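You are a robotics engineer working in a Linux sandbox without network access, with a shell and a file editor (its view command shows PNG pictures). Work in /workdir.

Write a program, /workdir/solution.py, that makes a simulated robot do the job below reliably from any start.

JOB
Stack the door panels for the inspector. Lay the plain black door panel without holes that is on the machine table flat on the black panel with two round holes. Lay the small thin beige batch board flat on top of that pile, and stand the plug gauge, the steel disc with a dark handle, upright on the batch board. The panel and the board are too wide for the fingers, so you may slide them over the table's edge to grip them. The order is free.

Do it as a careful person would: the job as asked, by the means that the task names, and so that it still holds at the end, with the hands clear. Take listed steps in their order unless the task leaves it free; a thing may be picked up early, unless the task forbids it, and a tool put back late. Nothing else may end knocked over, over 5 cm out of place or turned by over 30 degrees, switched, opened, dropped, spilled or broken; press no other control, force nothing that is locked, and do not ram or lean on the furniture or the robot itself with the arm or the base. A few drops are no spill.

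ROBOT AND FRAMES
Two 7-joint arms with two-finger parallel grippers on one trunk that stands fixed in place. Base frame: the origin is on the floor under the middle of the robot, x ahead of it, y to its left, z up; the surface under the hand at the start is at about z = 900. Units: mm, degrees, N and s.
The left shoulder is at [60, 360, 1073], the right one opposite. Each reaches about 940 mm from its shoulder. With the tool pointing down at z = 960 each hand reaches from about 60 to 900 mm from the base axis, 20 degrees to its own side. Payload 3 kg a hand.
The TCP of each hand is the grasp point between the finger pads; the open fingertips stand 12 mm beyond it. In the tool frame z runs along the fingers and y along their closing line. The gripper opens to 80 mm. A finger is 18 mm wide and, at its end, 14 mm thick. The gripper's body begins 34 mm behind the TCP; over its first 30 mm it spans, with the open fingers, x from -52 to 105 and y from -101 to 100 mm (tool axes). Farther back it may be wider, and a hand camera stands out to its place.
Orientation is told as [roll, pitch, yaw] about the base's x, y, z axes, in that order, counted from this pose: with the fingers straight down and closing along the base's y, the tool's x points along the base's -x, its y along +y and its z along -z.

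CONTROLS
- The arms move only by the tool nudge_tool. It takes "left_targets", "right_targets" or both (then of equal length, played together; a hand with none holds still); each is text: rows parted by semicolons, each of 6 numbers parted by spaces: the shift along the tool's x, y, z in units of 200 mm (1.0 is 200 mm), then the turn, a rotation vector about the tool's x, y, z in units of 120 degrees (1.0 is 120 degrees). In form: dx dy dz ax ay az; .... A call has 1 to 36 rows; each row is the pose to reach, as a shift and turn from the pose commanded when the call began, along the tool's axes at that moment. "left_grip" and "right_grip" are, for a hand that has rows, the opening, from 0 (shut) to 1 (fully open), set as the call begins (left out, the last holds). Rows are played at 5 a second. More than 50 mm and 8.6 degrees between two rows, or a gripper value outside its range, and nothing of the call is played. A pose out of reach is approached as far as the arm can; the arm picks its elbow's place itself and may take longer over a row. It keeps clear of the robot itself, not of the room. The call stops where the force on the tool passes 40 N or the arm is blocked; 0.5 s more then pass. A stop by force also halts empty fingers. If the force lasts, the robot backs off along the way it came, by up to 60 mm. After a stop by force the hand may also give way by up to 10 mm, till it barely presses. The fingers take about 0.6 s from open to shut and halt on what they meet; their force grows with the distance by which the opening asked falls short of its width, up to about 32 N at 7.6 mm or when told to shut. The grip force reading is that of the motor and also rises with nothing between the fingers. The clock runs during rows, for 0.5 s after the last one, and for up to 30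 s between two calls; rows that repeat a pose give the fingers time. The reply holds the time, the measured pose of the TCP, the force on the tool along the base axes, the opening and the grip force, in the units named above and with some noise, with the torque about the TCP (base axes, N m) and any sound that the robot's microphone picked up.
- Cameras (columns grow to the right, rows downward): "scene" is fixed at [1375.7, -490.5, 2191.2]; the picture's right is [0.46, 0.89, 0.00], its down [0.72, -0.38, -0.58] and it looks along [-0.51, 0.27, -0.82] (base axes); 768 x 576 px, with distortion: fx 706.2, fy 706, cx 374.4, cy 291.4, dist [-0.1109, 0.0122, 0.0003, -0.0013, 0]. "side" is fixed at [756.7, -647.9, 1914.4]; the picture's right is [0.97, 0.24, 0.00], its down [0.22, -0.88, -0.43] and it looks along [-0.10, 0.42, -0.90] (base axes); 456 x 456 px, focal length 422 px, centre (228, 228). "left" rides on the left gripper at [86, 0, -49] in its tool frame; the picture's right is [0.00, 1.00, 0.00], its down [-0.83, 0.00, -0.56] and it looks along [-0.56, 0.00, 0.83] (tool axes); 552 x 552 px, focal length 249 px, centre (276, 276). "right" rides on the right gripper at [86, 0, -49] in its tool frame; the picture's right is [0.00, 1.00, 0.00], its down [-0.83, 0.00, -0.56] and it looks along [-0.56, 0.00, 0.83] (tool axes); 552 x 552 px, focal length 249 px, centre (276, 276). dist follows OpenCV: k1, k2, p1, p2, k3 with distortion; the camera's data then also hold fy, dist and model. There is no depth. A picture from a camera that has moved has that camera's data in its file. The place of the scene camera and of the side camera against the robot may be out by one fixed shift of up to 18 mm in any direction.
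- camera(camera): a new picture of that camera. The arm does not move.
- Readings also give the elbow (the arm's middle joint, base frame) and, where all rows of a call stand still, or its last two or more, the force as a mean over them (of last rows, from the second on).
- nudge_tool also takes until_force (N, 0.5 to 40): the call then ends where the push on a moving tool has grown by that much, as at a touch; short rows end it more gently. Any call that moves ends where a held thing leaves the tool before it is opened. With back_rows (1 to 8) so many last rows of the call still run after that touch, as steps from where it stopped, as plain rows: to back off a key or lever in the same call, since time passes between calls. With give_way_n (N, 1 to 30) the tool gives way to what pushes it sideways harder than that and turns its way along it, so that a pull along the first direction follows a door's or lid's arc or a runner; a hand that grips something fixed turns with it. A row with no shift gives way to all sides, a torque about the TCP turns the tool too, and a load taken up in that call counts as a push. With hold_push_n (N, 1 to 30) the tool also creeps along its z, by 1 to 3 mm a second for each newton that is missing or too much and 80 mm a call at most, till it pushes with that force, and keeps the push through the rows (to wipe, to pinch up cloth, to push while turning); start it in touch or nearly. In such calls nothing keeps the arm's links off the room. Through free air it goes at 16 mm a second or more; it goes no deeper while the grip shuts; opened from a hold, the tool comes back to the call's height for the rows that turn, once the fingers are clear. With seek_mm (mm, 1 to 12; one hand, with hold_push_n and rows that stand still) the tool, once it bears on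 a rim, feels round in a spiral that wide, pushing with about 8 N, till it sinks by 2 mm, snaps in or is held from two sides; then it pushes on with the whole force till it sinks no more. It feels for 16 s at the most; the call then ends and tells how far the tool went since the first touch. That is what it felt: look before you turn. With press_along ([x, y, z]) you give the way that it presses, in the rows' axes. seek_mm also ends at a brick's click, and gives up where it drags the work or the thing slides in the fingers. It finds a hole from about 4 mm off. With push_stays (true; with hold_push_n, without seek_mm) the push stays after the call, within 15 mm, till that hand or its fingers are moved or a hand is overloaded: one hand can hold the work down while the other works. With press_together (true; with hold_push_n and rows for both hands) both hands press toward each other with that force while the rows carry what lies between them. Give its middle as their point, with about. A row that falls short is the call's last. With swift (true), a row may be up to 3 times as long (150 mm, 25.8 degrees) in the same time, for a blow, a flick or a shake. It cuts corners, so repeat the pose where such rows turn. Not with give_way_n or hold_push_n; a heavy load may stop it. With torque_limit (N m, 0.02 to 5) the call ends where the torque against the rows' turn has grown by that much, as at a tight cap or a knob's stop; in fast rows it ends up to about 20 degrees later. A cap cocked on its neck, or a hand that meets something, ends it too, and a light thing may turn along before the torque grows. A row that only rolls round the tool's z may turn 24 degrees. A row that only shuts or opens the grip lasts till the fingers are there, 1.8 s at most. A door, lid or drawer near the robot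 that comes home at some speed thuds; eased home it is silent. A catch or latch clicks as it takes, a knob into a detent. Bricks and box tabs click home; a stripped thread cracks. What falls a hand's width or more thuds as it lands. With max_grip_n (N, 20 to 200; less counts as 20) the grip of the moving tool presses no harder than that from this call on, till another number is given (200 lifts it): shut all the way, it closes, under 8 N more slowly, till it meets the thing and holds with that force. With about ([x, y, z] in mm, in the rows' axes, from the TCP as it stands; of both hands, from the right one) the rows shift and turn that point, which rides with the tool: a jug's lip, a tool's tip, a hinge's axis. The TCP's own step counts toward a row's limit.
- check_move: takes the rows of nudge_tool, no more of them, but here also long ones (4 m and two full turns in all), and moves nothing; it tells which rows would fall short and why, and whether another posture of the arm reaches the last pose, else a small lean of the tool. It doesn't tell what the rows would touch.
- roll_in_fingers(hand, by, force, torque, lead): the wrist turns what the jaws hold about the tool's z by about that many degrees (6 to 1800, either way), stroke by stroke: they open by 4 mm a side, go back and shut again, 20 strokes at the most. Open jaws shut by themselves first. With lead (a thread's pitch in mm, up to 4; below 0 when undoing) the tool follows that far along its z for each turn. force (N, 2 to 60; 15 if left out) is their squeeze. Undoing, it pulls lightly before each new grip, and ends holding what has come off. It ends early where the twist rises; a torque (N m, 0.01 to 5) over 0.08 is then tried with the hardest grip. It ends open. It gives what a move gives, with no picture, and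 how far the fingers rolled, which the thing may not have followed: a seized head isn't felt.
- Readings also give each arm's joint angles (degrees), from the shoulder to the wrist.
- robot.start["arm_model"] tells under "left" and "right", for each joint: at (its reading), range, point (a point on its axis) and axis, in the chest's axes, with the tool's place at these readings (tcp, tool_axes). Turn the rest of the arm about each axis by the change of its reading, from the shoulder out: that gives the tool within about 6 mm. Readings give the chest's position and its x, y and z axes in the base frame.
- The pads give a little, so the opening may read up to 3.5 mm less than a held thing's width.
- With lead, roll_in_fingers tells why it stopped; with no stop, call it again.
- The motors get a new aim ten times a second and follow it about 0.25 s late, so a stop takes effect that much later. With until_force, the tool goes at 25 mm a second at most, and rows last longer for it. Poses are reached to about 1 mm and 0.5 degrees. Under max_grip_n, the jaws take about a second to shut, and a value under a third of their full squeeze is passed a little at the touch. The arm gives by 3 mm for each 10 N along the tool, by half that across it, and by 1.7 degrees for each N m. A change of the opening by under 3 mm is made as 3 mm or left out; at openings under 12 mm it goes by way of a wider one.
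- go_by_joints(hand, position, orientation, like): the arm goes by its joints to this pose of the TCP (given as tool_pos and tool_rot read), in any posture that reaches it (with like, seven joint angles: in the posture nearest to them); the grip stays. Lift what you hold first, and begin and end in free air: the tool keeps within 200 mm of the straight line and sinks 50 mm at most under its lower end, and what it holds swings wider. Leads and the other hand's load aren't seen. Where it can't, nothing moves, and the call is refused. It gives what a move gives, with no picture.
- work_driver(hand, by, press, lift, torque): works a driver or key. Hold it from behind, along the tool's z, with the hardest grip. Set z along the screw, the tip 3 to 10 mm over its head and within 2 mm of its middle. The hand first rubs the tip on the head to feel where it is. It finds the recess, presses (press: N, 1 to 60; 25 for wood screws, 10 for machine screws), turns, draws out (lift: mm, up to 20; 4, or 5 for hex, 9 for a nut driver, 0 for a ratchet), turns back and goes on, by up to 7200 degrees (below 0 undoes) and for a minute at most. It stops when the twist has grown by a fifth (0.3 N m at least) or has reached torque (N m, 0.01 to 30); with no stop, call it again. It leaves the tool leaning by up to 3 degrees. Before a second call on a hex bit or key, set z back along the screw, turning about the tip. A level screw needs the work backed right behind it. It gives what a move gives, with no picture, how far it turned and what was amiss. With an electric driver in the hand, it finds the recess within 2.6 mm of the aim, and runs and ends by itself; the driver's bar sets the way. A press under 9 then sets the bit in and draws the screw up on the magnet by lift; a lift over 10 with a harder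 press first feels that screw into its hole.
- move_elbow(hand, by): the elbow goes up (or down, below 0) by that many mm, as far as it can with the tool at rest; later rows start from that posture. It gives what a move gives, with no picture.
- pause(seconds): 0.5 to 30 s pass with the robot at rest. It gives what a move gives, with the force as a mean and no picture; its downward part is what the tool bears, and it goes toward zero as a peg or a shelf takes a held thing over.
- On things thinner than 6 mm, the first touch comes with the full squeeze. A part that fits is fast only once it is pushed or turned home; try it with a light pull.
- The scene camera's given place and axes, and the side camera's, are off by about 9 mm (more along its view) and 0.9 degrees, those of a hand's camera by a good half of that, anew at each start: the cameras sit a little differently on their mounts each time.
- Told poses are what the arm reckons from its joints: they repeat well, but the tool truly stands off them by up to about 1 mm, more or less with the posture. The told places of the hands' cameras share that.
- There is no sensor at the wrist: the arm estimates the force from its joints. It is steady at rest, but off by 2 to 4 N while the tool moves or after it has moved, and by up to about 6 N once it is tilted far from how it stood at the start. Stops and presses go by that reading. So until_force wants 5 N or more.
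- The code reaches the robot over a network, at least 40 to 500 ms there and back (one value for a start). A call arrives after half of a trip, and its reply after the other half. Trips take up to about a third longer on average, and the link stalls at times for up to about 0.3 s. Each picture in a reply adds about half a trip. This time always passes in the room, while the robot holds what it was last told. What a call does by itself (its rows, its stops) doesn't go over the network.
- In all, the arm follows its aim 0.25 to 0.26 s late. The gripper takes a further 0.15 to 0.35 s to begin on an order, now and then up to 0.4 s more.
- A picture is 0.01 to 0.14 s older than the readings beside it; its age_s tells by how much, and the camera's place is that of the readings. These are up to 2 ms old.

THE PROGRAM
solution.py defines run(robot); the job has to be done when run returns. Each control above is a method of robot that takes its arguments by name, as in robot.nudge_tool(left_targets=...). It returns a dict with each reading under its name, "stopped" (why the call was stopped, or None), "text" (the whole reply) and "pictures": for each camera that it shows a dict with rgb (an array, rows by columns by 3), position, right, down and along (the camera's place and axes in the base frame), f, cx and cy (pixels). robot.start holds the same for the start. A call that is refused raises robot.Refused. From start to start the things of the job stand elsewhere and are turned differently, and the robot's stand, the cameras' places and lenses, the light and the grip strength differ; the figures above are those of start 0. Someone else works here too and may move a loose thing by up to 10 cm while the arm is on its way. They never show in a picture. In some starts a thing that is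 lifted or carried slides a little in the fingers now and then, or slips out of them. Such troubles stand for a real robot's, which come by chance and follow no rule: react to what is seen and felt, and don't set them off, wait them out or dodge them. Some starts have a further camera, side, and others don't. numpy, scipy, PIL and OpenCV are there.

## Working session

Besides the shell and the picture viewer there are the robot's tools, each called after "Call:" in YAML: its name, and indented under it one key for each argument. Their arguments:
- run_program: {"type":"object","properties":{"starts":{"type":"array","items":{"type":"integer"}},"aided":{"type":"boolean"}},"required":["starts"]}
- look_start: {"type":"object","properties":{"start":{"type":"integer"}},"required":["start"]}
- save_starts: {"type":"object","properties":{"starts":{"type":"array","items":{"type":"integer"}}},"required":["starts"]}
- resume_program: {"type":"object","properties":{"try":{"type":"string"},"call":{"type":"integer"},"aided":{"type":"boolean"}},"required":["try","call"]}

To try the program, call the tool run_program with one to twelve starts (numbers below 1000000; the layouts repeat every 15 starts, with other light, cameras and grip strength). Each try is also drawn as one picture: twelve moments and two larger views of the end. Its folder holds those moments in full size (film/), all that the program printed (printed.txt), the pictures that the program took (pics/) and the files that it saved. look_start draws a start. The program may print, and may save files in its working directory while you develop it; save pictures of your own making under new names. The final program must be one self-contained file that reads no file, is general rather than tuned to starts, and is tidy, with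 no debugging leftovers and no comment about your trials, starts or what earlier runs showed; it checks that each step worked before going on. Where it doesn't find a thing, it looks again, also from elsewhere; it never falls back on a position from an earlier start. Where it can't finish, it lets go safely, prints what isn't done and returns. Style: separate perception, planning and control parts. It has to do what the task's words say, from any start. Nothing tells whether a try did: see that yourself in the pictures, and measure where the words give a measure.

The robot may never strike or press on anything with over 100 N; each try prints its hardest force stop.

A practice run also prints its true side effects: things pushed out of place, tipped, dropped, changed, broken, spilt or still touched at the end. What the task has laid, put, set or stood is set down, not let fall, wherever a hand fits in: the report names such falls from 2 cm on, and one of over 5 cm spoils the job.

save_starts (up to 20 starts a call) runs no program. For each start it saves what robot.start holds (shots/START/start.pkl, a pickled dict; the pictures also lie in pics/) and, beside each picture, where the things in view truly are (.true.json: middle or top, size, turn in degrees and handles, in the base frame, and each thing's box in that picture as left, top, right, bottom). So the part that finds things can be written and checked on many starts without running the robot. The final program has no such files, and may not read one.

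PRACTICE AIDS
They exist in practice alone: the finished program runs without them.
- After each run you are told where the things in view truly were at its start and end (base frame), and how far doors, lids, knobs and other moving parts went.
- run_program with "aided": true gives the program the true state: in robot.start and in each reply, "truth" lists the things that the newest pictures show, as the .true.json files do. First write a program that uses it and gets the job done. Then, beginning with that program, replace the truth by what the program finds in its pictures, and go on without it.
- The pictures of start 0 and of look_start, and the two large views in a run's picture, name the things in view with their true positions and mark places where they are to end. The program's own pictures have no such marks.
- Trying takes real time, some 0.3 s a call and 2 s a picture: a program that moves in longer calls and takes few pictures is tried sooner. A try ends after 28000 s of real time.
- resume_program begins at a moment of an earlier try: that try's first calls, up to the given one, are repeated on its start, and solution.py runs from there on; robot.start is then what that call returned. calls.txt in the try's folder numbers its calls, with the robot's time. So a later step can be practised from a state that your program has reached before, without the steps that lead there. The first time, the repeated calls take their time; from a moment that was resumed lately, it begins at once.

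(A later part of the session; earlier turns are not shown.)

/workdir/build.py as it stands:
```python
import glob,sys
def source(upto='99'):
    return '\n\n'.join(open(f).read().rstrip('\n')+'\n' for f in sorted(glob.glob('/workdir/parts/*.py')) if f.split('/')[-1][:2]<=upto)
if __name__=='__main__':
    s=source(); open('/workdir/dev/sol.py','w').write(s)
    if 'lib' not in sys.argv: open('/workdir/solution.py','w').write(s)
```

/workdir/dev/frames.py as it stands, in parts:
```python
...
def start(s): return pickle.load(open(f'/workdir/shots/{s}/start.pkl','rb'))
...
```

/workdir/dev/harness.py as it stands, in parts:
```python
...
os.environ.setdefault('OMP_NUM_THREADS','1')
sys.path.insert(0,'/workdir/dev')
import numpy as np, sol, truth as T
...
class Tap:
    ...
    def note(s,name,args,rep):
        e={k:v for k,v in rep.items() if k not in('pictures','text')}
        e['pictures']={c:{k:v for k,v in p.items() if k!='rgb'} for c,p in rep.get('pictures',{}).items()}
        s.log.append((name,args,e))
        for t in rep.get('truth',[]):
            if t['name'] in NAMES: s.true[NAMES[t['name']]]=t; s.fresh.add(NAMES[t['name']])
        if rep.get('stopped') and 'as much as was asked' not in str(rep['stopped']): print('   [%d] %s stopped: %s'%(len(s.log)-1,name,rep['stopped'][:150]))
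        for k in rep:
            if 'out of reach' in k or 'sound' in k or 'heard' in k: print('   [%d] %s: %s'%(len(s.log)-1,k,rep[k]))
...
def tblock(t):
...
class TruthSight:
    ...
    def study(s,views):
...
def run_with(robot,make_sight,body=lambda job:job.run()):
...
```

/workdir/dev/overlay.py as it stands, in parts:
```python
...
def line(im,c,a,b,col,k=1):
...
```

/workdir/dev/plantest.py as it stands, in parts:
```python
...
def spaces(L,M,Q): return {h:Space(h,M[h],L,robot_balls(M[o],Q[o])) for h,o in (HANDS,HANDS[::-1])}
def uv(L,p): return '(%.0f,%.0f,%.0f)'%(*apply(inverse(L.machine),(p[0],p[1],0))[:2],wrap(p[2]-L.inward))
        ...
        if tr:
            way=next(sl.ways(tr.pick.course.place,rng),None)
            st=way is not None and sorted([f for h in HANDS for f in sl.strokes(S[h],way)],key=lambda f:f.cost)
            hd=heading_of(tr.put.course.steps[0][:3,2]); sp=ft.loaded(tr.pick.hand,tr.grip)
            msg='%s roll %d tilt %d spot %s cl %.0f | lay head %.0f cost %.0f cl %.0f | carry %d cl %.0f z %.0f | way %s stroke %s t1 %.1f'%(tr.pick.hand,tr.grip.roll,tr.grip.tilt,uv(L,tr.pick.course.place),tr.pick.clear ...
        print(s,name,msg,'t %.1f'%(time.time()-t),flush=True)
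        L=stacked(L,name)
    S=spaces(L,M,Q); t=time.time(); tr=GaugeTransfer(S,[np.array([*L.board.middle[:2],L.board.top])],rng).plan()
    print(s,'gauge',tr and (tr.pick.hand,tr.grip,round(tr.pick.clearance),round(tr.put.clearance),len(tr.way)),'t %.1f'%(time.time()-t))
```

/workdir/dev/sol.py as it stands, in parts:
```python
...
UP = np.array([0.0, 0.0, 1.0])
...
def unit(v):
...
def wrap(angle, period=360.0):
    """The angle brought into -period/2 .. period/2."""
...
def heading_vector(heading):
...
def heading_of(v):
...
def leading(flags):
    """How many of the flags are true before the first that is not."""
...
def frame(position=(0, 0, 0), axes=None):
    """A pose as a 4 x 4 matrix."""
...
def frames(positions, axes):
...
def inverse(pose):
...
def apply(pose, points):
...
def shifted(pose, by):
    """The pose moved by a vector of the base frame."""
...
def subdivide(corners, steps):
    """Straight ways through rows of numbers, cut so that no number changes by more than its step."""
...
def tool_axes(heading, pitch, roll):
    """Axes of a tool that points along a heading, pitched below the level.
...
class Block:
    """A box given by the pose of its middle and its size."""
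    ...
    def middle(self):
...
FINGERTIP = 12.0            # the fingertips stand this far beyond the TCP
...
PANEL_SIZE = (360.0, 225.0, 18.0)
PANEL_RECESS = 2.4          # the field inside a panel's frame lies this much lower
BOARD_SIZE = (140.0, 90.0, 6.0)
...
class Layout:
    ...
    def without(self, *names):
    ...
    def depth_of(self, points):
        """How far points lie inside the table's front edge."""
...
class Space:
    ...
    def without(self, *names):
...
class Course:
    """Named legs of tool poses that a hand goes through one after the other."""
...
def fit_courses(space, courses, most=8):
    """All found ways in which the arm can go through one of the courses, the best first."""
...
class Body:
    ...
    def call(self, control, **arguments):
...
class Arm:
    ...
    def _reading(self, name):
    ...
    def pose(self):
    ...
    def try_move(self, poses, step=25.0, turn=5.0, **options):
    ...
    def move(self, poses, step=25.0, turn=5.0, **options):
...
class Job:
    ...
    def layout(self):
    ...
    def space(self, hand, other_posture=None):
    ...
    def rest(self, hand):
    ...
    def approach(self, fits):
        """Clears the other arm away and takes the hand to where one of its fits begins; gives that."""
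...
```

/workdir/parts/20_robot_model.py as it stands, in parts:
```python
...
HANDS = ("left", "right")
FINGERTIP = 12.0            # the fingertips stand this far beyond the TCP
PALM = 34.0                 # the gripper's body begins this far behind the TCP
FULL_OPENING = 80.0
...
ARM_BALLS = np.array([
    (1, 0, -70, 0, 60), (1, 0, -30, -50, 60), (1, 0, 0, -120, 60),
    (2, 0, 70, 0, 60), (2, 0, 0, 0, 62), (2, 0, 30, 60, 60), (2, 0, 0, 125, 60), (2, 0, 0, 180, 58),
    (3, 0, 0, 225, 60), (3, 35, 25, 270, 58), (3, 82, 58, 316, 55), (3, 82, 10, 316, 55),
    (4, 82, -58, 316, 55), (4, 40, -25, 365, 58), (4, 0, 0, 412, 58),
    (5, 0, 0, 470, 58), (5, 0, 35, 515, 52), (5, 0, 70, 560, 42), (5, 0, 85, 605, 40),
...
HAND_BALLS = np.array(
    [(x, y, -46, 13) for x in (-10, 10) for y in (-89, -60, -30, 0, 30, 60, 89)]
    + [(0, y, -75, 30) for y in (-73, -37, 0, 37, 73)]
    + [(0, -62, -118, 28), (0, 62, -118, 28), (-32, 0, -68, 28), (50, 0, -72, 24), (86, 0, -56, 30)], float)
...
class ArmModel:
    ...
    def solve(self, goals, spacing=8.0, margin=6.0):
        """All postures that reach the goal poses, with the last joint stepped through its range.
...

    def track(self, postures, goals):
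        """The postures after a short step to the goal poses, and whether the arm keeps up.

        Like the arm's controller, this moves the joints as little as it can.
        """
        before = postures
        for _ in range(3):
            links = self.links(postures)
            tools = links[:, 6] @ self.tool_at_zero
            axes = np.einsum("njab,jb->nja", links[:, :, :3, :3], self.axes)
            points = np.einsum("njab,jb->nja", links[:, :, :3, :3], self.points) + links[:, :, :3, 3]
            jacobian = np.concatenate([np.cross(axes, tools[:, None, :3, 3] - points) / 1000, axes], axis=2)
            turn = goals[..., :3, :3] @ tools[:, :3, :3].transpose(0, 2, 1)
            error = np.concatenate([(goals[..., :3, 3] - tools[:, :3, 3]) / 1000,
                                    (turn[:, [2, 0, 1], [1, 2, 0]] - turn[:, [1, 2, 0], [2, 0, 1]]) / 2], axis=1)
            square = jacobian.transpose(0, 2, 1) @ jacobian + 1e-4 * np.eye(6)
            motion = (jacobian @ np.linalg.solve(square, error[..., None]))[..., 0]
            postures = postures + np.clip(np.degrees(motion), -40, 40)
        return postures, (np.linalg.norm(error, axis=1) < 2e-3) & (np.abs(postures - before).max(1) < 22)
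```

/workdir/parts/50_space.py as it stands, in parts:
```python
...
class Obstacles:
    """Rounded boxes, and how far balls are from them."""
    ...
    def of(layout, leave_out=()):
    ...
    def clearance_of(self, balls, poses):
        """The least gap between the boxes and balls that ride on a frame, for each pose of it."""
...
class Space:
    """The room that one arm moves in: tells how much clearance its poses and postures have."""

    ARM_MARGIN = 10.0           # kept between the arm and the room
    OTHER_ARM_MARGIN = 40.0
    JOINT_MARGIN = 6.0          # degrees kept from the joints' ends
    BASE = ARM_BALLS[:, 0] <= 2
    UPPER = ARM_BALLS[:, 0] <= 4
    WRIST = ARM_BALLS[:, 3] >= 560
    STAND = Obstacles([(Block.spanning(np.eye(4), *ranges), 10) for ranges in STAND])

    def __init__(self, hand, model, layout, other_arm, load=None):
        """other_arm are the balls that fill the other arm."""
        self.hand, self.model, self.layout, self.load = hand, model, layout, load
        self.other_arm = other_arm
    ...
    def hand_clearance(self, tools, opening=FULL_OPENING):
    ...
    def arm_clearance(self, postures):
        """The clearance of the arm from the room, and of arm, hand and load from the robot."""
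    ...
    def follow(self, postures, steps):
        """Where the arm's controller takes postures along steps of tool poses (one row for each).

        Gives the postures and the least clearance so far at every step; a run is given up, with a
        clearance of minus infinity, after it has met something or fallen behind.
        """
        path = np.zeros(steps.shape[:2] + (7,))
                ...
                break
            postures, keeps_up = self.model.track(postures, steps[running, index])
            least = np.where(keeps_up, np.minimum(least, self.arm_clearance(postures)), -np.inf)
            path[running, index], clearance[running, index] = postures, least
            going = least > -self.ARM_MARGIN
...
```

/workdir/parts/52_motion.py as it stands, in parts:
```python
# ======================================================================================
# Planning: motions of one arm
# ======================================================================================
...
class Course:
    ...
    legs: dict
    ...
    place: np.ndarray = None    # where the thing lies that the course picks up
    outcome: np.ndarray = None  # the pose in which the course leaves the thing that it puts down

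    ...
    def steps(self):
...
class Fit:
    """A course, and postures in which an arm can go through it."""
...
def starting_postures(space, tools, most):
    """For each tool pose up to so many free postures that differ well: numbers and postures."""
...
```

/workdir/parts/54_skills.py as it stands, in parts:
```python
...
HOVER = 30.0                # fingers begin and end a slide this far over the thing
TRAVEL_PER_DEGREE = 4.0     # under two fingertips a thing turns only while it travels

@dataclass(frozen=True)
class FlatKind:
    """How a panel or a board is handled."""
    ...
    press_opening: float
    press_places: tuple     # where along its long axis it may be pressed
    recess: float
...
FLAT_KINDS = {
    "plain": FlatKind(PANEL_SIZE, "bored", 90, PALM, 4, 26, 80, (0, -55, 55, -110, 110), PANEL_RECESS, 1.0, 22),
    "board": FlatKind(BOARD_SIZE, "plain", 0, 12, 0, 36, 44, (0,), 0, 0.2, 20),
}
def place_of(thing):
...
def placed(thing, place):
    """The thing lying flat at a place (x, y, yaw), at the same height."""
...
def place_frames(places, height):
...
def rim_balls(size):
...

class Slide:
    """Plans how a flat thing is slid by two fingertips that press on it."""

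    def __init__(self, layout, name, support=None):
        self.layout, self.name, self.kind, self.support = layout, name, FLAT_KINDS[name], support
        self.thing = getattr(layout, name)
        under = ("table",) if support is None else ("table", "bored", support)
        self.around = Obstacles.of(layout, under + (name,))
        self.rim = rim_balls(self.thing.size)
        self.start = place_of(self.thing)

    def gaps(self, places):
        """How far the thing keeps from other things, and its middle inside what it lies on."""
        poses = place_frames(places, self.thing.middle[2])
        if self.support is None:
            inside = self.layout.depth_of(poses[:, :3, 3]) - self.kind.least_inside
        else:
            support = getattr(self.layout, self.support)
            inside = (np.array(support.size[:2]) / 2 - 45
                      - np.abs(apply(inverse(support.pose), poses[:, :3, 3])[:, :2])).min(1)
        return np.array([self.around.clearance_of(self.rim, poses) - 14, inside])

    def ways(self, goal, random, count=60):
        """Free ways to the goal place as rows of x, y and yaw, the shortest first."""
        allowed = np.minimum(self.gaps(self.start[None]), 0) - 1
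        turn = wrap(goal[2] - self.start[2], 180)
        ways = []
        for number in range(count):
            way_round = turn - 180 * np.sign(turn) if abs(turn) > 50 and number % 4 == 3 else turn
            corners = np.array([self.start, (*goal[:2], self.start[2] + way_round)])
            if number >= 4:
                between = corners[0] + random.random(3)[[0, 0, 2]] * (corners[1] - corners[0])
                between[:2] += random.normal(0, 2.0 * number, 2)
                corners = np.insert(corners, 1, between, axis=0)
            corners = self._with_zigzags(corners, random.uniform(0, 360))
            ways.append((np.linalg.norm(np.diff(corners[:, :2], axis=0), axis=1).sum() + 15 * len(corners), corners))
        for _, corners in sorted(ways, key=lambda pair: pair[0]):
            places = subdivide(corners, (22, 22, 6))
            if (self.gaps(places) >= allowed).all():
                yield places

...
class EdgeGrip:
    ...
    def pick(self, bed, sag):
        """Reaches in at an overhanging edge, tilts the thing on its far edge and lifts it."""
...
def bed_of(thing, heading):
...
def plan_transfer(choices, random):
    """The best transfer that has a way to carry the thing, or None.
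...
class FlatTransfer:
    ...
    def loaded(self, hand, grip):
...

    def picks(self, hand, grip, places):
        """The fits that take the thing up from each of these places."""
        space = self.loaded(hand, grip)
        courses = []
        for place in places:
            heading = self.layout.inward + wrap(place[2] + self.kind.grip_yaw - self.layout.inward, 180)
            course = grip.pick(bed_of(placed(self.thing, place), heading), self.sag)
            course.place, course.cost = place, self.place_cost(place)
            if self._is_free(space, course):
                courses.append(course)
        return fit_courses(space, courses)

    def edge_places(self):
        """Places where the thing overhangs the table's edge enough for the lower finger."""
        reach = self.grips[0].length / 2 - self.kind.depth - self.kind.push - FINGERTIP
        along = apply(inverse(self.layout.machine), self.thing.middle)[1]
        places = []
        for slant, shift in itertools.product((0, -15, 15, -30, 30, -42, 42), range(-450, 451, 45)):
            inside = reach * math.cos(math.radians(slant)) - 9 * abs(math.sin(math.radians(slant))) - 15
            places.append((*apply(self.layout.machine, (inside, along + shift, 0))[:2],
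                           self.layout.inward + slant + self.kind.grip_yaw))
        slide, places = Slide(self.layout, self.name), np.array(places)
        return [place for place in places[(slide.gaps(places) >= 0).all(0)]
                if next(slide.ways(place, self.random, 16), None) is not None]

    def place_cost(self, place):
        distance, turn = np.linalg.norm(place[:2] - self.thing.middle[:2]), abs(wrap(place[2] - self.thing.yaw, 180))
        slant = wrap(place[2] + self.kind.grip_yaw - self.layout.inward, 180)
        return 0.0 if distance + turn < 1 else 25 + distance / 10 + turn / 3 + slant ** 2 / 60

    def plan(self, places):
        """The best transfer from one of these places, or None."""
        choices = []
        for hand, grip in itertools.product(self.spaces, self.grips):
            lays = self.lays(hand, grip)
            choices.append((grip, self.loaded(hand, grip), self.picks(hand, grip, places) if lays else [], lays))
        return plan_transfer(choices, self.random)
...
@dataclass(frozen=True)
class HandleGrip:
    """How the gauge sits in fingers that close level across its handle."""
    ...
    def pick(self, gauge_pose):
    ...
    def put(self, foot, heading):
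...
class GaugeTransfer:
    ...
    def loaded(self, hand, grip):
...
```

```bash
cd /workdir
cat > solution.py <<'EOF'
import sys
sys.path.insert(0, '/workdir/dev')
from harness import *
def body(job):
    job.sight.study(job.body.robot.start["pictures"])
    job.rest('left')
    arm=job.body.arms['right']; home=job.layout.bored.middle.copy()
    for pitch,roll,opening,direction,depth,step,rim in [(90,0,80,0,7.5,10,0),(90,0,80,90,7.5,10,0),(90,0,60,90,7.5,10,0),(90,0,0,0,7.5,10,0),(90,0,60,0,4,10,0),(90,0,60,90,4,10,0),(90,0,60,90,7.5,10,1),(72,0,60,90,7.5,10,1),(72,0,60,90,7.5,10,0),(72,0,0,0,7.5,10,0),(72,0,0,90,7.5,10,0),(72,90,0,0,7.5,10,0),(72,90,0,90,7.5,10,0),(72,180,60,0,7.5,10,0),(72,180,60,90,7.5,10,0),(72,0,60,90,7.5,30,0)]:
      for k in range(2):
        b=job.layout.bored
        axes=tool_axes(0,pitch,roll)
        rise=FINGERTIP*math.sin(math.radians(pitch))+(9 if roll!=90 else 14+opening/2)*math.cos(math.radians(pitch))
        touch=frame(b.middle+(9-2.4*(1-rim)+rise)*UP-FINGERTIP*axes[:,2]*(1,1,0)-rim*155*heading_vector(b.yaw if abs(b.yaw)<90 else b.yaw+180),axes)
        by=50*heading_vector(direction); sign=1 if (home-b.middle)@by>=0 else -1; by=by*sign
        c=Course({"hover":[shifted(touch,30*UP)],"touch":[touch],"slide":[shifted(touch,by)],"leave":[shifted(touch,by+30*UP)]},0,opening)
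        sp=job.space('right'); fits=fit_courses(sp.without('bored'),[c])
        if not fits: print('no fit'); continue
        job.approach(fits)
        arm.move([shifted(touch,4*UP)],step=5); stops=[0,0,0]
        while stops[0]<4 and not arm.try_move([shifted(touch,-depth*UP)],step=.8): stops[0]+=1
        F0=arm._reading('force'); z=arm.pose[2,3]-touch[2,3]
        ok2=arm.try_move([shifted(arm.aim,by)],step=step); F=arm._reading('force'); d=arm.pose[:3,3]-arm.aim[:3,3]; stops[1]=int(not ok2)
        up=shifted(arm.aim,(depth+25)*UP)
        while stops[2]<4 and not arm.try_move([up],step=4): stops[2]+=1
        rep=job.body.call('camera',camera='right'); t=job.body.robot.true['bored']; new=tblock(t); job.sight.layout=replace(job.layout,bored=new)
        print(pitch,roll,opening,'rim',rim,'dir',direction,sign,'depth',depth,'step',step,stops,'z %.1f'%z,round(F0[2]),np.round(F).astype(int),'moved %.0f side %.0f turn %.0f'%((new.middle-b.middle)@unit(by),(new.middle-b.middle)@np.cross(UP,unit(by)),wrap(new.yaw-b.yaw,180)))
    job.rest('right')
def run(robot): run_with(robot,TruthSight,body)
EOF
```

```text
(no output)
```

Call:
run_program:
  starts: [14]
  aided: true

```text
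start 14: the program ran to its end; ended at 398 s after 227 calls; force stops 9, the hardest at 40 N; side effects: none; picture: runs/019_start14/film.png
truly, at the start (base frame, mm): door panel middle [476.0, 319.0, 909.0], turned -24.0 degrees; bored door panel middle [720.0, -277.0, 909.0], turned 179.0 degrees; batch board middle [413.0, -411.0, 903.0], turned 67.0 degrees; plug gauge middle [602.0, 8.0, 938.0], turned 39.0 degrees; second cup bit middle [496.0, 309.0, 1102.0], turned to 0.0 degrees (shut 0.0, open 360.0); second boring head middle [494.0, 309.0, 1290.0], slid to -0.0 (shut 0.0, open 192.0); second depth wheel middle [449.0, 309.0, 1398.0], turned to 180.0 degrees (shut 0.0, open 180.0); emergency stop button middle [883.0, -520.0, 1090.0], slid to 0.0 (shut 0.0, open 12.0)
truly, at the end (base frame, mm): door panel middle [476.0, 319.0, 909.0], turned -24.0 degrees; bored door panel middle [730.0, -276.0, 909.0], turned 178.0 degrees; batch board middle [413.0, -411.0, 903.0], turned 67.0 degrees; plug gauge middle [602.0, 8.0, 938.0], turned 39.0 degrees
truly, parts that move: second cup bit turns from 0 (shut) to 360 (open) degrees: 0 at the start, 0 to 0 on the way, 0 at the end; second boring head slides from 0 (shut) to 192 (open) mm: -0 at the start, -0 to -0 on the way, -0 at the end; second depth wheel turns from 0 (shut) to 180 (open) degrees: 180 at the start, 180 to 180 on the way, 180 at the end; emergency stop button slides from 0 (shut) to 12 (open) mm: 0 at the start, 0 to 0 on the way, 0 at the end; first boring head slides from 0 (shut) to 192 (open) mm: -0 at the start, -0 to -0 on the way, -0 at the end; drill head switch turns from 0 (shut) to 90 (open) degrees: 0 at the start, 0 to 0 on the way, 0 at the end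; first head switch turns from 0 (shut) to 90 (open) degrees: 90 at the start, 90 to 90 on the way, 90 at the end; motor stop button slides from 0 (shut) to 5 (open) mm: -0 at the start, -0 to -0 on the way, -0 at the end
END calls 228 real 308 steps 0 setbacks 0
```

```bash
cd /workdir; grep -v "stopped" runs/019_start14/notes.txt | cut -c1-200
```

```text
layout 14
90 0 80 rim 0 dir 0 1 depth 7.5 step 10 [0, 0, 0] z -0.4 9 [-8  0  9] moved 47 side 0 turn 0
90 0 80 rim 0 dir 0 -1 depth 7.5 step 10 [0, 0, 0] z -0.7 12 [ 1 -2 10] moved 45 side 0 turn 0
90 0 80 rim 0 dir 90 -1 depth 7.5 step 10 [0, 0, 0] z -0.7 10 [ 1  4 11] moved 41 side 0 turn 0
90 0 80 rim 0 dir 90 1 depth 7.5 step 10 [0, 0, 0] z -0.5 15 [-1 -2 11] moved 41 side 0 turn 0
90 0 60 rim 0 dir 90 -1 depth 7.5 step 10 [0, 0, 0] z -0.7 12 [-2  4 12] moved 36 side 1 turn 0
90 0 60 rim 0 dir 90 1 depth 7.5 step 10 [0, 0, 0] z -0.5 10 [-2 -3  8] moved 39 side -1 turn 0
90 0 0 rim 0 dir 0 -1 depth 7.5 step 10 [0, 0, 0] z -0.5 10 [3 0 9] moved 45 side 0 turn -1
90 0 0 rim 0 dir 0 1 depth 7.5 step 10 [0, 0, 0] z -0.6 12 [-4  0 10] moved 47 side 1 turn 0
90 0 60 rim 0 dir 0 -1 depth 4 step 10 [0, 0, 0] z -0.7 4 [ 0 -1  5] moved 45 side -1 turn 0
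90 0 60 rim 0 dir 0 1 depth 4 step 10 [0, 0, 0] z -0.7 4 [-5  0  8] moved 41 side -1 turn 1
90 0 60 rim 0 dir 90 -1 depth 4 step 10 [0, 0, 0] z -0.6 6 [-3  2  3] moved 40 side 1 turn 0
90 0 60 rim 0 dir 90 1 depth 4 step 10 [0, 0, 0] z -0.7 4 [-3  1  7] moved 42 side 1 turn -1
90 0 60 rim 1 dir 90 -1 depth 7.5 step 10 [0, 0, 0] z -0.1 18 [-3  2 16] moved 16 side 0 turn 5
90 0 60 rim 1 dir 90 1 depth 7.5 step 10 [0, 0, 0] z -0.1 16 [-3 -4 14] moved 16 side 1 turn -5
72 0 60 rim 1 dir 90 -1 depth 7.5 step 10 [0, 0, 0] z 0.2 14 [-3  1 10] moved 9 side 1 turn 2
72 0 60 rim 1 dir 90 1 depth 7.5 step 10 [0, 0, 0] z 0.0 14 [-4 -4 14] moved 6 side 0 turn -2
72 0 60 rim 0 dir 90 -1 depth 7.5 step 10 [0, 1, 0] z -0.3 11 [-2 -1 -2] moved 7 side 0 turn 0
72 0 60 rim 0 dir 90 1 depth 7.5 step 10 [0, 1, 0] z -0.5 10 [-4 -2 -4] moved 18 side -2 turn 1
72 0 0 rim 0 dir 0 -1 depth 7.5 step 10 [0, 0, 0] z -0.4 10 [ 2 -1  9] moved 31 side 0 turn 0
72 0 0 rim 0 dir 0 1 depth 7.5 step 10 [0, 1, 0] z -0.4 12 [-3 -2 -1] moved 2 side 0 turn 0
72 0 0 rim 0 dir 90 -1 depth 7.5 step 10 [0, 0, 0] z -0.4 10 [-2  4 10] moved 35 side 0 turn 0
72 0 0 rim 0 dir 90 1 depth 7.5 step 10 [0, 0, 0] z -0.5 11 [-3 -6 11] moved 20 side -2 turn 0
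72 90 0 rim 0 dir 0 1 depth 7.5 step 10 [0, 0, 0] z -0.7 10 [-10   1  12] moved 49 side 0 turn 0
72 90 0 rim 0 dir 0 -1 depth 7.5 step 10 [0, 0, 0] z -0.5 10 [ 1 -2  8] moved 49 side 0 turn 0
72 90 0 rim 0 dir 90 1 depth 7.5 step 10 [0, 0, 0] z -0.4 12 [-2 -6 10] moved 47 side -2 turn -3
72 90 0 rim 0 dir 90 -1 depth 7.5 step 10 [0, 0, 0] z -0.4 13 [-4  5 10] moved 47 side 0 turn 1
72 180 60 rim 0 dir 0 1 depth 7.5 step 10 [0, 1, 0] z -0.4 12 [-5  0 -4] moved 16 side 1 turn 0
72 180 60 rim 0 dir 0 1 depth 7.5 step 10 [0, 1, 0] z -0.7 12 [-2  1 -2] moved 11 side 0 turn 0
72 180 60 rim 0 dir 90 -1 depth 7.5 step 10 [0, 0, 0] z -0.4 8 [-5  8 12] moved 31 side 1 turn 1
72 180 60 rim 0 dir 90 1 depth 7.5 step 10 [0, 1, 0] z -0.6 10 [-3 -2 -2] moved 10 side -1 turn 0
72 0 60 rim 0 dir 90 1 depth 7.5 step 30 [0, 1, 0] z -0.5 11 [-4  1 -2] moved 24 side -1 turn 0
72 0 60 rim 0 dir 90 -1 depth 7.5 step 30 [1, 1, 0] z -0.4 12 [-1  0 -2] moved 2 side 1 turn 0
```

```bash
cd /workdir
python3 - <<'EOF'
p='/workdir/parts/54_skills.py'; s=open(p).read()
a=s.index('class Slide:'); b=s.index('@dataclass(frozen=True)\nclass EdgeGrip')
new='''class Slide:
    """Plans how a flat thing is slid by fingertips that press on it.

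    Both fingertips of an upright hand can shift and turn it. Where there is no room for that, a
    hand that leans sideways shifts it with its lower fingertip.
    """

    WRIST = np.array([(0, 0, height, 74) for height in (180, 250, 320)], float)    # over an upright hand

    def __init__(self, layout, name, support=None):
        self.layout, self.name, self.kind, self.support = layout, name, FLAT_KINDS[name], support
        self.thing = getattr(layout, name)
        under = ("table",) if support is None else ("table", "bored", support)
        self.around = Obstacles.of(layout, under + (name,))
        self.rim = rim_balls(self.thing.size)
        self.start = place_of(self.thing)

    def inside(self, points):
        """How far points are inside the part of what the thing lies on where it cannot tip off."""
        if self.support is None:
            return self.layout.depth_of(points) - self.kind.least_inside
        support = getattr(self.layout, self.support)
        return (np.array(support.size[:2]) / 2 - 45 - np.abs(apply(inverse(support.pose), points)[:, :2])).min(1)

    def gaps(self, places):
        """How far the thing keeps from other things, and its middle inside what it lies on."""
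        poses = place_frames(places, self.thing.middle[2])
        return np.array([self.around.clearance_of(self.rim, poses) - 14, self.inside(poses[:, :3, 3])])

    def _is_free(self, places):
        return (self.gaps(places) >= np.minimum(self.gaps(self.start[None]), 0) - 1).all(0)

    def ways(self, goal, random, count=120):
        """Free ways to the goal place as rows of x, y and yaw, each with its cost, the cheapest first."""
        turn = wrap(goal[2] - self.start[2], 180)
        ways = []
        for number in range(count):
            way_round = turn - 180 * np.sign(turn) if abs(turn) > 50 and number % 7 == 6 else turn
            corners = self._corners(np.array([*goal[:2], self.start[2] + way_round]), number, count, random)
            places = subdivide(corners, (22, 22, 6))
            roomy = self.around.clearance_of(self.WRIST, place_frames(places, self.thing.top)) >= 0
            turning = np.abs(np.diff(places[:, 2])) > 0.25
            if (roomy[1:] & roomy[:-1])[turning].all():
                strokes = 1 + turning.any() * np.count_nonzero(np.diff(roomy))
                length = np.linalg.norm(np.diff(corners[:, :2], axis=0), axis=1).sum()
                ways.append((length + 15 * len(corners) + 100 * strokes, places))
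        return (way for way in sorted(ways, key=lambda way: way[0]) if self._is_free(way[1]).all())

    def _corners(self, goal, number, count, random):
        """The corners of a way to the goal; with a rising number they stray farther from the straight line."""
        vias = 0 if number < 4 else 1 + number % 2
        between = self.start + np.sort(random.random(vias))[:, None] * (goal - self.start)
        between[:, :2] += random.normal(0, 170 * number / count, 2) + random.normal(0, 30 * number / count, (vias, 2))
        shares = (0, 1) if vias == 2 else random.choice([0, 1, random.random()], vias)
        between[:, 2] = self.start[2] + np.array(shares) * (goal[2] - self.start[2])
        return self._with_zigzags(np.array([self.start, *between, goal]),
                                  self.layout.inward + 90 + random.normal(0, 40) + 180 * random.integers(2))

    @staticmethod
    def _with_zigzags(corners, heading):
        """Adds sideways travel where a way turns too fast for the thing to follow."""
        result = [corners[0]]
        for start, end in itertools.pairwise(corners):
            needed = TRAVEL_PER_DEGREE * (abs(end[2] - start[2]) - 2)
            for legs in itertools.count(1):
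                points = np.linspace(start, end, legs + 1)
                points[1:-1] += 35 * heading_vector(heading) * (-1.0) ** np.arange(legs - 1)[:, None]
                travel = np.concatenate([[0], np.cumsum(np.linalg.norm(np.diff(points[:, :2], axis=0), axis=1))])
                if travel[-1] >= needed:
                    break
            points[:, 2] = start[2] + (end[2] - start[2]) * (travel + 1e-9) / (travel[-1] + 1e-9)
            result += list(points[1:])
        return np.array(result)

    def _holds(self, pitch):
        """Tool poses in the thing's frame in which the fingertips touch its top: pose, point of touch, cost."""
        height = self.thing.size[2] / 2 - self.kind.recess
        if pitch == 90:
            for (x, y), heading in itertools.product(self.kind.press_places, range(0, 360, 30)):
                yield frame((x, y, height + FINGERTIP), tool_axes(heading, 90, 0)), (x, y, 0), math.hypot(x, y) / 4
        else:
            for heading, side in itertools.product(range(0, 360, 20), (1, -1)):
                axes = tool_axes(heading, pitch, 90 * side)
                tip = axes @ (0, -side * (FULL_OPENING / 2 + FINGER_THICKNESS), FINGERTIP)
                yield frame(height * UP - tip, axes), (0, 0, 0), (90 - pitch) / 3

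    def strokes(self, space, places):
        """Fits that slide the thing along the way, or along as much of it as the arm can, the best first."""
        fits = self._strokes(space, places, len(places), 90)
        turning = np.abs(np.diff(places[:, 2])) > 0.25
        straight = np.abs(np.diff(places[:, :2], axis=0) - (places[1, :2] - places[0, :2])).max(1) < 1
        shifting = places[:1 + max(leading(~turning), leading(straight))] * (1, 1, 0) + (0, 0, places[0, 2])
        shifting = shifting[:leading(self._is_free(shifting))]
        for pitch in (74, 60):
            if not any(fit.cost <= (90 - pitch) / 3 + 8 for fit in fits):
                fits += self._strokes(space, shifting, len(places) + 2 * turning[:len(shifting) - 1].sum(), pitch)
        return sorted(fits, key=lambda fit: fit.cost)

    def _strokes(self, space, places, whole, pitch):
        """The fits along the places with the hand at this pitch; the whole way has so many places."""
        poses, clear = place_frames(places, self.thing.middle[2]), space.without(self.name)
        opening = self.kind.press_opening if pitch == 90 else FULL_OPENING
        runs = []
        for hold, point, cost in self._holds(pitch):
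            touching = poses @ hold
            hovering = frames(touching[:, :3, 3] + HOVER * UP, touching[:, :3, :3])
            free = leading((clear.hand_clearance(hovering, opening) >= 15)
                           & (clear.room.clearance_of(HAND_BALLS, touching) >= 8)
                           & (self.inside(poses[:, :3, :3] @ point + poses[:, :3, 3]) >= -6))
            if free > 1:
                runs.append((touching, hovering, free, cost))
        if not runs:
            return []
        source, postures = starting_postures(clear, [hovering[0] for _, hovering, _, _ in runs], 5)
        paths, clearances = clear.follow(postures, np.array(
            [np.concatenate([hovering[:1], touching]) for touching, hovering, _, _ in runs])[source])
        fits = []
        for number, path, clearance in zip(source, paths, clearances):
            touching, hovering, free, cost = runs[number]
            count = min(free, leading(clearance[1:] >= 8))
            if count > 1:
                course = Course({"hover": [hovering[0]], "touch": [touching[0]], "slide": list(touching[1:count]),
                                 "leave": [hovering[count - 1]]},
                                cost + (count < whole) * (200 - 150 * count / whole), opening, outcome=poses[count - 1])
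                fits.append(Fit(space.hand, course, path[:count + 1], clearance[count]))
        if not fits:
            return []
        _, lifted = clear.follow(np.array([fit.postures[-1] for fit in fits]),
                                 np.array([fit.course.legs["leave"] for fit in fits]))
        return [replace(fit, clearance=min(fit.clearance, gap)) for fit, (gap,) in zip(fits, lifted) if gap >= 4]


'''
s=s[:a]+new+s[b:]
s=s.replace("    press_places: tuple     # where along its long axis it may be pressed","    press_places: tuple     # where an upright hand may press it, from its middle")
s=s.replace('''    "plain": FlatKind(PANEL_SIZE, "bored", 90, PALM, 4, 26, 80, (0, -55, 55, -110, 110), PANEL_RECESS, 1.0, 22),
    "board": FlatKind(BOARD_SIZE, "plain", 0, 12, 0, 36, 44, (0,), 0, 0.2, 20),''','''    "plain": FlatKind(PANEL_SIZE, "bored", 90, PALM, 4, 26, 80, ((0, 0), (-35, 0), (35, 0), (-70, 0), (70, 0)),
                      PANEL_RECESS, 1.0, 22),
    "board": FlatKind(BOARD_SIZE, "plain", 0, 12, 0, 36, 44, ((0, 0),), 0, 0.2, 20),''')
old=s[s.index('    def picks(self, hand, grip, places):'):s.index('# ======================================================================================\n# Planning: the gauge')]
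new='''    def picks(self, hand, grip, places):
        """The fits that take the thing up from these places, each given with its cost."""
        space = self.loaded(hand, grip)
        courses = []
        for place, cost in places:
            heading = self.layout.inward + wrap(place[2] + self.kind.grip_yaw - self.layout.inward, 180)
            course = grip.pick(bed_of(placed(self.thing, place), heading), self.sag)
            course.place, course.cost = place, cost
            if self._is_free(space, course):
                courses.append(course)
        return fit_courses(space, courses)

    def edge_places(self):
        """Places with their costs to which the thing can be slid and where it overhangs enough for a finger."""
        reach = self.grips[0].length / 2 - self.kind.depth - self.kind.push - FINGERTIP
        along = apply(inverse(self.layout.machine), self.thing.middle)[1]
        slide, places = Slide(self.layout, self.name), []
        for slant, shift in itertools.product((0, -15, 15, -30, 30, -42, 42), range(-450, 451, 45)):
            inside = reach * math.cos(math.radians(slant)) - 9 * abs(math.sin(math.radians(slant))) - 15
            place = np.array([*apply(self.layout.machine, (inside, along + shift, 0))[:2],
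                              self.layout.inward + slant + self.kind.grip_yaw])
            way = (slide.gaps(place[None]) >= 0).all() and next(slide.ways(place, self.random, 30), None)
            if way:
                places.append((place, way[0] / 8 + slant ** 2 / 60))
        return places

    def plan(self, places):
        """The best transfer from one of these places, each given with its cost, or None."""
        choices = []
        for hand, grip in itertools.product(self.spaces, self.grips):
            lays = self.lays(hand, grip)
            choices.append((grip, self.loaded(hand, grip), self.picks(hand, grip, places) if lays else [], lays))
        return plan_transfer(choices, self.random)


'''
s=s.replace(old,new)
open(p,'w').write(s)

p='/workdir/parts/20_robot_model.py'; s=open(p).read()
s=s.replace("PALM = 34.0 ","FINGER_THICKNESS = 14.0\nPALM = 34.0 ")
old=s[s.index('    def track(self'):]
new='''    def track(self, postures, goals):
        """The postures after a short step to the goal poses, and the strain of that step.

        Like the arm's controller, this moves the joints as little as it can. The strain is the
        most that a joint turns for 40 mm or 7 degrees of the tool, and infinite if it falls behind.
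        """
        before, sizes = postures, []
        for _ in range(3):
            links = self.links(postures)
            tools = links[:, 6] @ self.tool_at_zero
            axes = np.einsum("njab,jb->nja", links[:, :, :3, :3], self.axes)
            points = np.einsum("njab,jb->nja", links[:, :, :3, :3], self.points) + links[:, :, :3, 3]
            jacobian = np.concatenate([np.cross(axes, tools[:, None, :3, 3] - points) / 1000, axes], axis=2)
            turn = goals[..., :3, :3] @ tools[:, :3, :3].transpose(0, 2, 1)
            error = np.concatenate([(goals[..., :3, 3] - tools[:, :3, 3]) / 1000,
                                    (turn[:, [2, 0, 1], [1, 2, 0]] - turn[:, [1, 2, 0], [2, 0, 1]]) / 2], axis=1)
            square = jacobian.transpose(0, 2, 1) @ jacobian + 1e-4 * np.eye(6)
            motion = (jacobian @ np.linalg.solve(square, error[..., None]))[..., 0]
            postures = postures + np.clip(np.degrees(motion), -40, 40)
            sizes.append(np.linalg.norm(error / np.repeat([0.04, 0.12], 3), axis=1))
        strain = np.abs(postures - before).max(1) / np.maximum(sizes[0], 0.3)
        return postures, np.where(sizes[-1] < 0.05, strain, np.inf)
'''
s=s.replace(old,new); open(p,'w').write(s)
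p='/workdir/parts/50_space.py'; s=open(p).read()
s=s.replace('''            postures, keeps_up = self.model.track(postures, steps[running, index])
            least = np.where(keeps_up, np.minimum(least, self.arm_clearance(postures)), -np.inf)
''','''            postures, strain = self.model.track(postures, steps[running, index])
            least = np.min([least, self.arm_clearance(postures), (self.MOST_STRAIN - strain) * 2], axis=0)
''').replace("    BASE = ARM_BALLS","    MOST_STRAIN = 28.0          # near this, the arm is too close to a singular posture\n    BASE = ARM_BALLS")
open(p,'w').write(s)
p='/workdir/parts/52_motion.py'; s=open(p).read()
s=s.replace("the pose in which the course leaves the thing that it puts down","the pose in which the course leaves the thing")
open(p,'w').write(s)
p='/workdir/dev/plantest.py'; s=open(p).read()
a=s.index("            way=next(sl.ways"); b=s.index("        print(s,name,msg")
s=s[:a]+'''            hd=heading_of(tr.put.course.steps[0][:3,2]); sp=ft.loaded(tr.pick.hand,tr.grip)
            msg='%s r%d t%d spot %s cl %.0f | lay head %.0f cost %.0f cl %.0f | carry %d cl %.0f | t1 %.1f | from %s'%(tr.pick.hand[0],tr.grip.roll,tr.grip.tilt,uv(L,tr.pick.course.place),tr.pick.clearance,wrap(hd-L.inward),tr.put.course.cost,tr.put.clearance,len(tr.way),sp.clearance(tr.way).min(),t1,uv(L,sl.start))
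            L2=L; goal=tr.pick.course.place
            for k in range(5):
                sl=Slide(L2,name); S=spaces(L2,M,Q); st=[]
                for _,way in itertools.islice(sl.ways(goal,rng),4):
                    st=sorted([f for h in HANDS for f in sl.strokes(S[h],way)],key=lambda f:f.cost)
                    if st: break
                if not st: msg+=' NO STROKE'; break
                f=st[0]; th=Block(f.course.outcome,sl.thing.size); L2=replace(L2,**{name:th})
                msg+=' > %s%d n%d %s'%(f.hand[0],round(np.degrees(np.arcsin(min(1,-f.course.steps[0][2,2])))),len(f.postures)-1,uv(L,place_of(th)))
                if np.linalg.norm(th.middle[:2]-goal[:2])<1 and abs(wrap(th.yaw-goal[2],180))<2: break
'''+s[b:]
open(p,'w').write(s)
EOF
export OMP_NUM_THREADS=1 OPENBLAS_NUM_THREADS=1; python3 build.py lib; cd dev; (python3 plantest.py 0 1 2 3 4 5 6 > /tmp/a.txt 2>&1 &  python3 plantest.py 7 8 9 10 11 12 13 14 > /tmp/b.txt 2>&1; wait); cat /tmp/a.txt /tmp/b.txt | sed 's/HandleGrip//'
```

```text
0 plain NONE t 2.2
0 board r r90 t50 spot (27,-971,15) cl 42 | lay head 92 cost 4 cl 29 | carry 25 cl 21 | t1 4.9 | from (206,-881,-113) > r90 n10 (27,-971,-165) t 5.0
0 gauge ('right', (pitch=68, roll=180, short=0.0), 46, 42, 28) t 0.5
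1 plain NONE t 2.5
1 board r r90 t50 spot (27,-947,15) cl 39 | lay head 69 cost 4 cl 33 | carry 24 cl 21 | t1 3.0 | from (54,-857,-140) > r90 n6 (27,-947,-165) t 3.1
1 gauge ('right', (pitch=90, roll=0, short=0.0), 38, 41, 20) t 0.6
2 plain NONE t 2.9
2 board l r90 t50 spot (31,-813,0) cl 43 | lay head 98 cost 4 cl 37 | carry 25 cl 22 | t1 3.8 | from (211,-903,44) NO STROKE t 3.9
2 gauge None t 0.1
3 plain r r90 t50 spot (35,-18,120) cl 43 | lay head 174 cost 0 cl 32 | carry 79 cl 1 | t1 2.6 | from (162,27,119) NO STROKE t 2.8
3 board r r90 t50 spot (27,-927,15) cl 26 | lay head -96 cost 0 cl 43 | carry 55 cl 20 | t1 3.3 | from (61,-792,-17) > r60 n7 (27,-927,-17) > r90 n8 (27,-927,15) t 3.6
3 gauge ('right', (pitch=90, roll=0, short=0.0), 44, 24, 24) t 0.6
4 plain NONE t 2.8
4 board r r90 t50 spot (27,-900,15) cl 25 | lay head 65 cost 4 cl 37 | carry 26 cl 21 | t1 2.8 | from (136,-810,-176) > r90 n8 (27,-900,-165) t 2.8
4 gauge ('right', (pitch=48, roll=0, short=0.0), 30, 40, 52) t 0.2
5 plain r r-90 t50 spot (43,-175,105) cl 23 | lay head 18 cost 0 cl 23 | carry 59 cl 20 | t1 3.6 | from (97,-40,-101) NO STROKE t 3.7
5 board r r90 t50 spot (27,-1034,15) cl 37 | lay head 108 cost 0 cl 45 | carry 26 cl 20 | t1 3.9 | from (111,-944,-173) > r90 n6 (27,-1034,-165) t 4.0
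5 gauge ('left', (pitch=70, roll=0, short=0.0), 39, 46, 20) t 0.4
6 plain r r90 t50 spot (43,-215,105) cl 31 | lay head -90 cost 0 cl 42 | carry 39 cl 20 | t1 4.2 | from (136,55,-154) NO STROKE t 4.5
6 board r r90 t50 spot (27,-1090,15) cl 25 | lay head 0 cost 0 cl 29 | carry 32 cl 21 | t1 3.9 | from (71,-955,25) > r90 n8 (27,-1090,15) t 4.0
6 gauge ('left', (pitch=70, roll=0, short=0.0), 51, 49, 12) t 0.7
7 plain r r90 t50 spot (35,-41,60) cl 32 | lay head -41 cost 47 cl 37 | carry 59 cl 10 | t1 5.8 | from (117,94,-121) NO STROKE t 6.0
7 board r r90 t50 spot (27,-910,15) cl 40 | lay head 74 cost 4 cl 41 | carry 21 cl 21 | t1 2.8 | from (82,-775,-160) > r90 n8 (27,-910,-165) t 2.9
7 gauge ('right', (pitch=90, roll=0, short=0.0), 48, 45, 16) t 0.6
8 plain NONE t 2.5
8 board r r90 t50 spot (20,-991,30) cl 44 | lay head 102 cost 4 cl 28 | carry 39 cl 19 | t1 3.1 | from (64,-901,-123) > r90 n7 (20,-991,-150) t 3.1
8 gauge ('right', (pitch=90, roll=0, short=0.0), 45, 45, 46) t 0.6
9 plain NONE t 3.2
9 board r r90 t50 spot (27,-998,15) cl 37 | lay head 94 cost 4 cl 43 | carry 26 cl 21 | t1 4.1 | from (72,-863,40) > r90 n8 (27,-998,15) t 4.1
9 gauge ('right', (pitch=90, roll=0, short=0.0), 47, 47, 33) t 0.6
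10 plain l r-90 t30 spot (48,85,90) cl 35 | lay head 40 cost 10 cl 46 | carry 110 cl 20 | t1 5.0 | from (159,-5,-88) NO STROKE t 5.3
10 board r r90 t50 spot (27,-1224,15) cl 30 | lay head 130 cost 0 cl 43 | carry 26 cl 21 | t1 4.0 | from (57,-999,25) > r90 n12 (27,-1224,15) t 4.1
10 gauge ('left', (pitch=70, roll=0, short=0.0), 47, 28, 26) t 0.4
11 plain r r90 t50 spot (43,-243,105) cl 32 | lay head 11 cost 0 cl 24 | carry 93 cl 21 | t1 3.7 | from (210,72,-98) NO STROKE t 4.0
11 board r r90 t50 spot (27,-1105,15) cl 41 | lay head 91 cost 4 cl 43 | carry 38 cl 21 | t1 4.7 | from (188,-880,23) > r90 n12 (27,-1105,15) t 4.8
11 gauge ('left', (pitch=70, roll=0, short=0.0), 40, 48, 25) t 0.8
12 plain NONE t 3.9
12 board r r90 t50 spot (20,-1084,30) cl 32 | lay head 105 cost 4 cl 40 | carry 32 cl 19 | t1 4.2 | from (51,-769,-8) > r90 n16 (20,-1084,30) t 4.4
12 gauge ('left', (pitch=48, roll=0, short=0.0), 30, 41, 55) t 0.4
13 plain NONE t 2.9
13 board r r90 t50 spot (27,-909,15) cl 31 | lay head 83 cost 0 cl 48 | carry 40 cl 21 | t1 3.8 | from (110,-774,-125) > r90 n8 (27,-909,-165) t 3.9
13 gauge ('right', (pitch=70, roll=0, short=0.0), 40, 32, 32) t 0.5
14 plain r r90 t50 spot (43,-125,105) cl 31 | lay head -41 cost 87 cl 32 | carry 75 cl 10 | t1 2.9 | from (126,10,-24) NO STROKE t 3.0
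14 board r r90 t50 spot (27,-990,15) cl 39 | lay head 9 cost 4 cl 34 | carry 32 cl 21 | t1 4.7 | from (63,-720,67) > r90 n14 (27,-990,15) t 4.8
14 gauge ('right', (pitch=90, roll=0, short=0.0), 35, 35, 12) t 0.9
```

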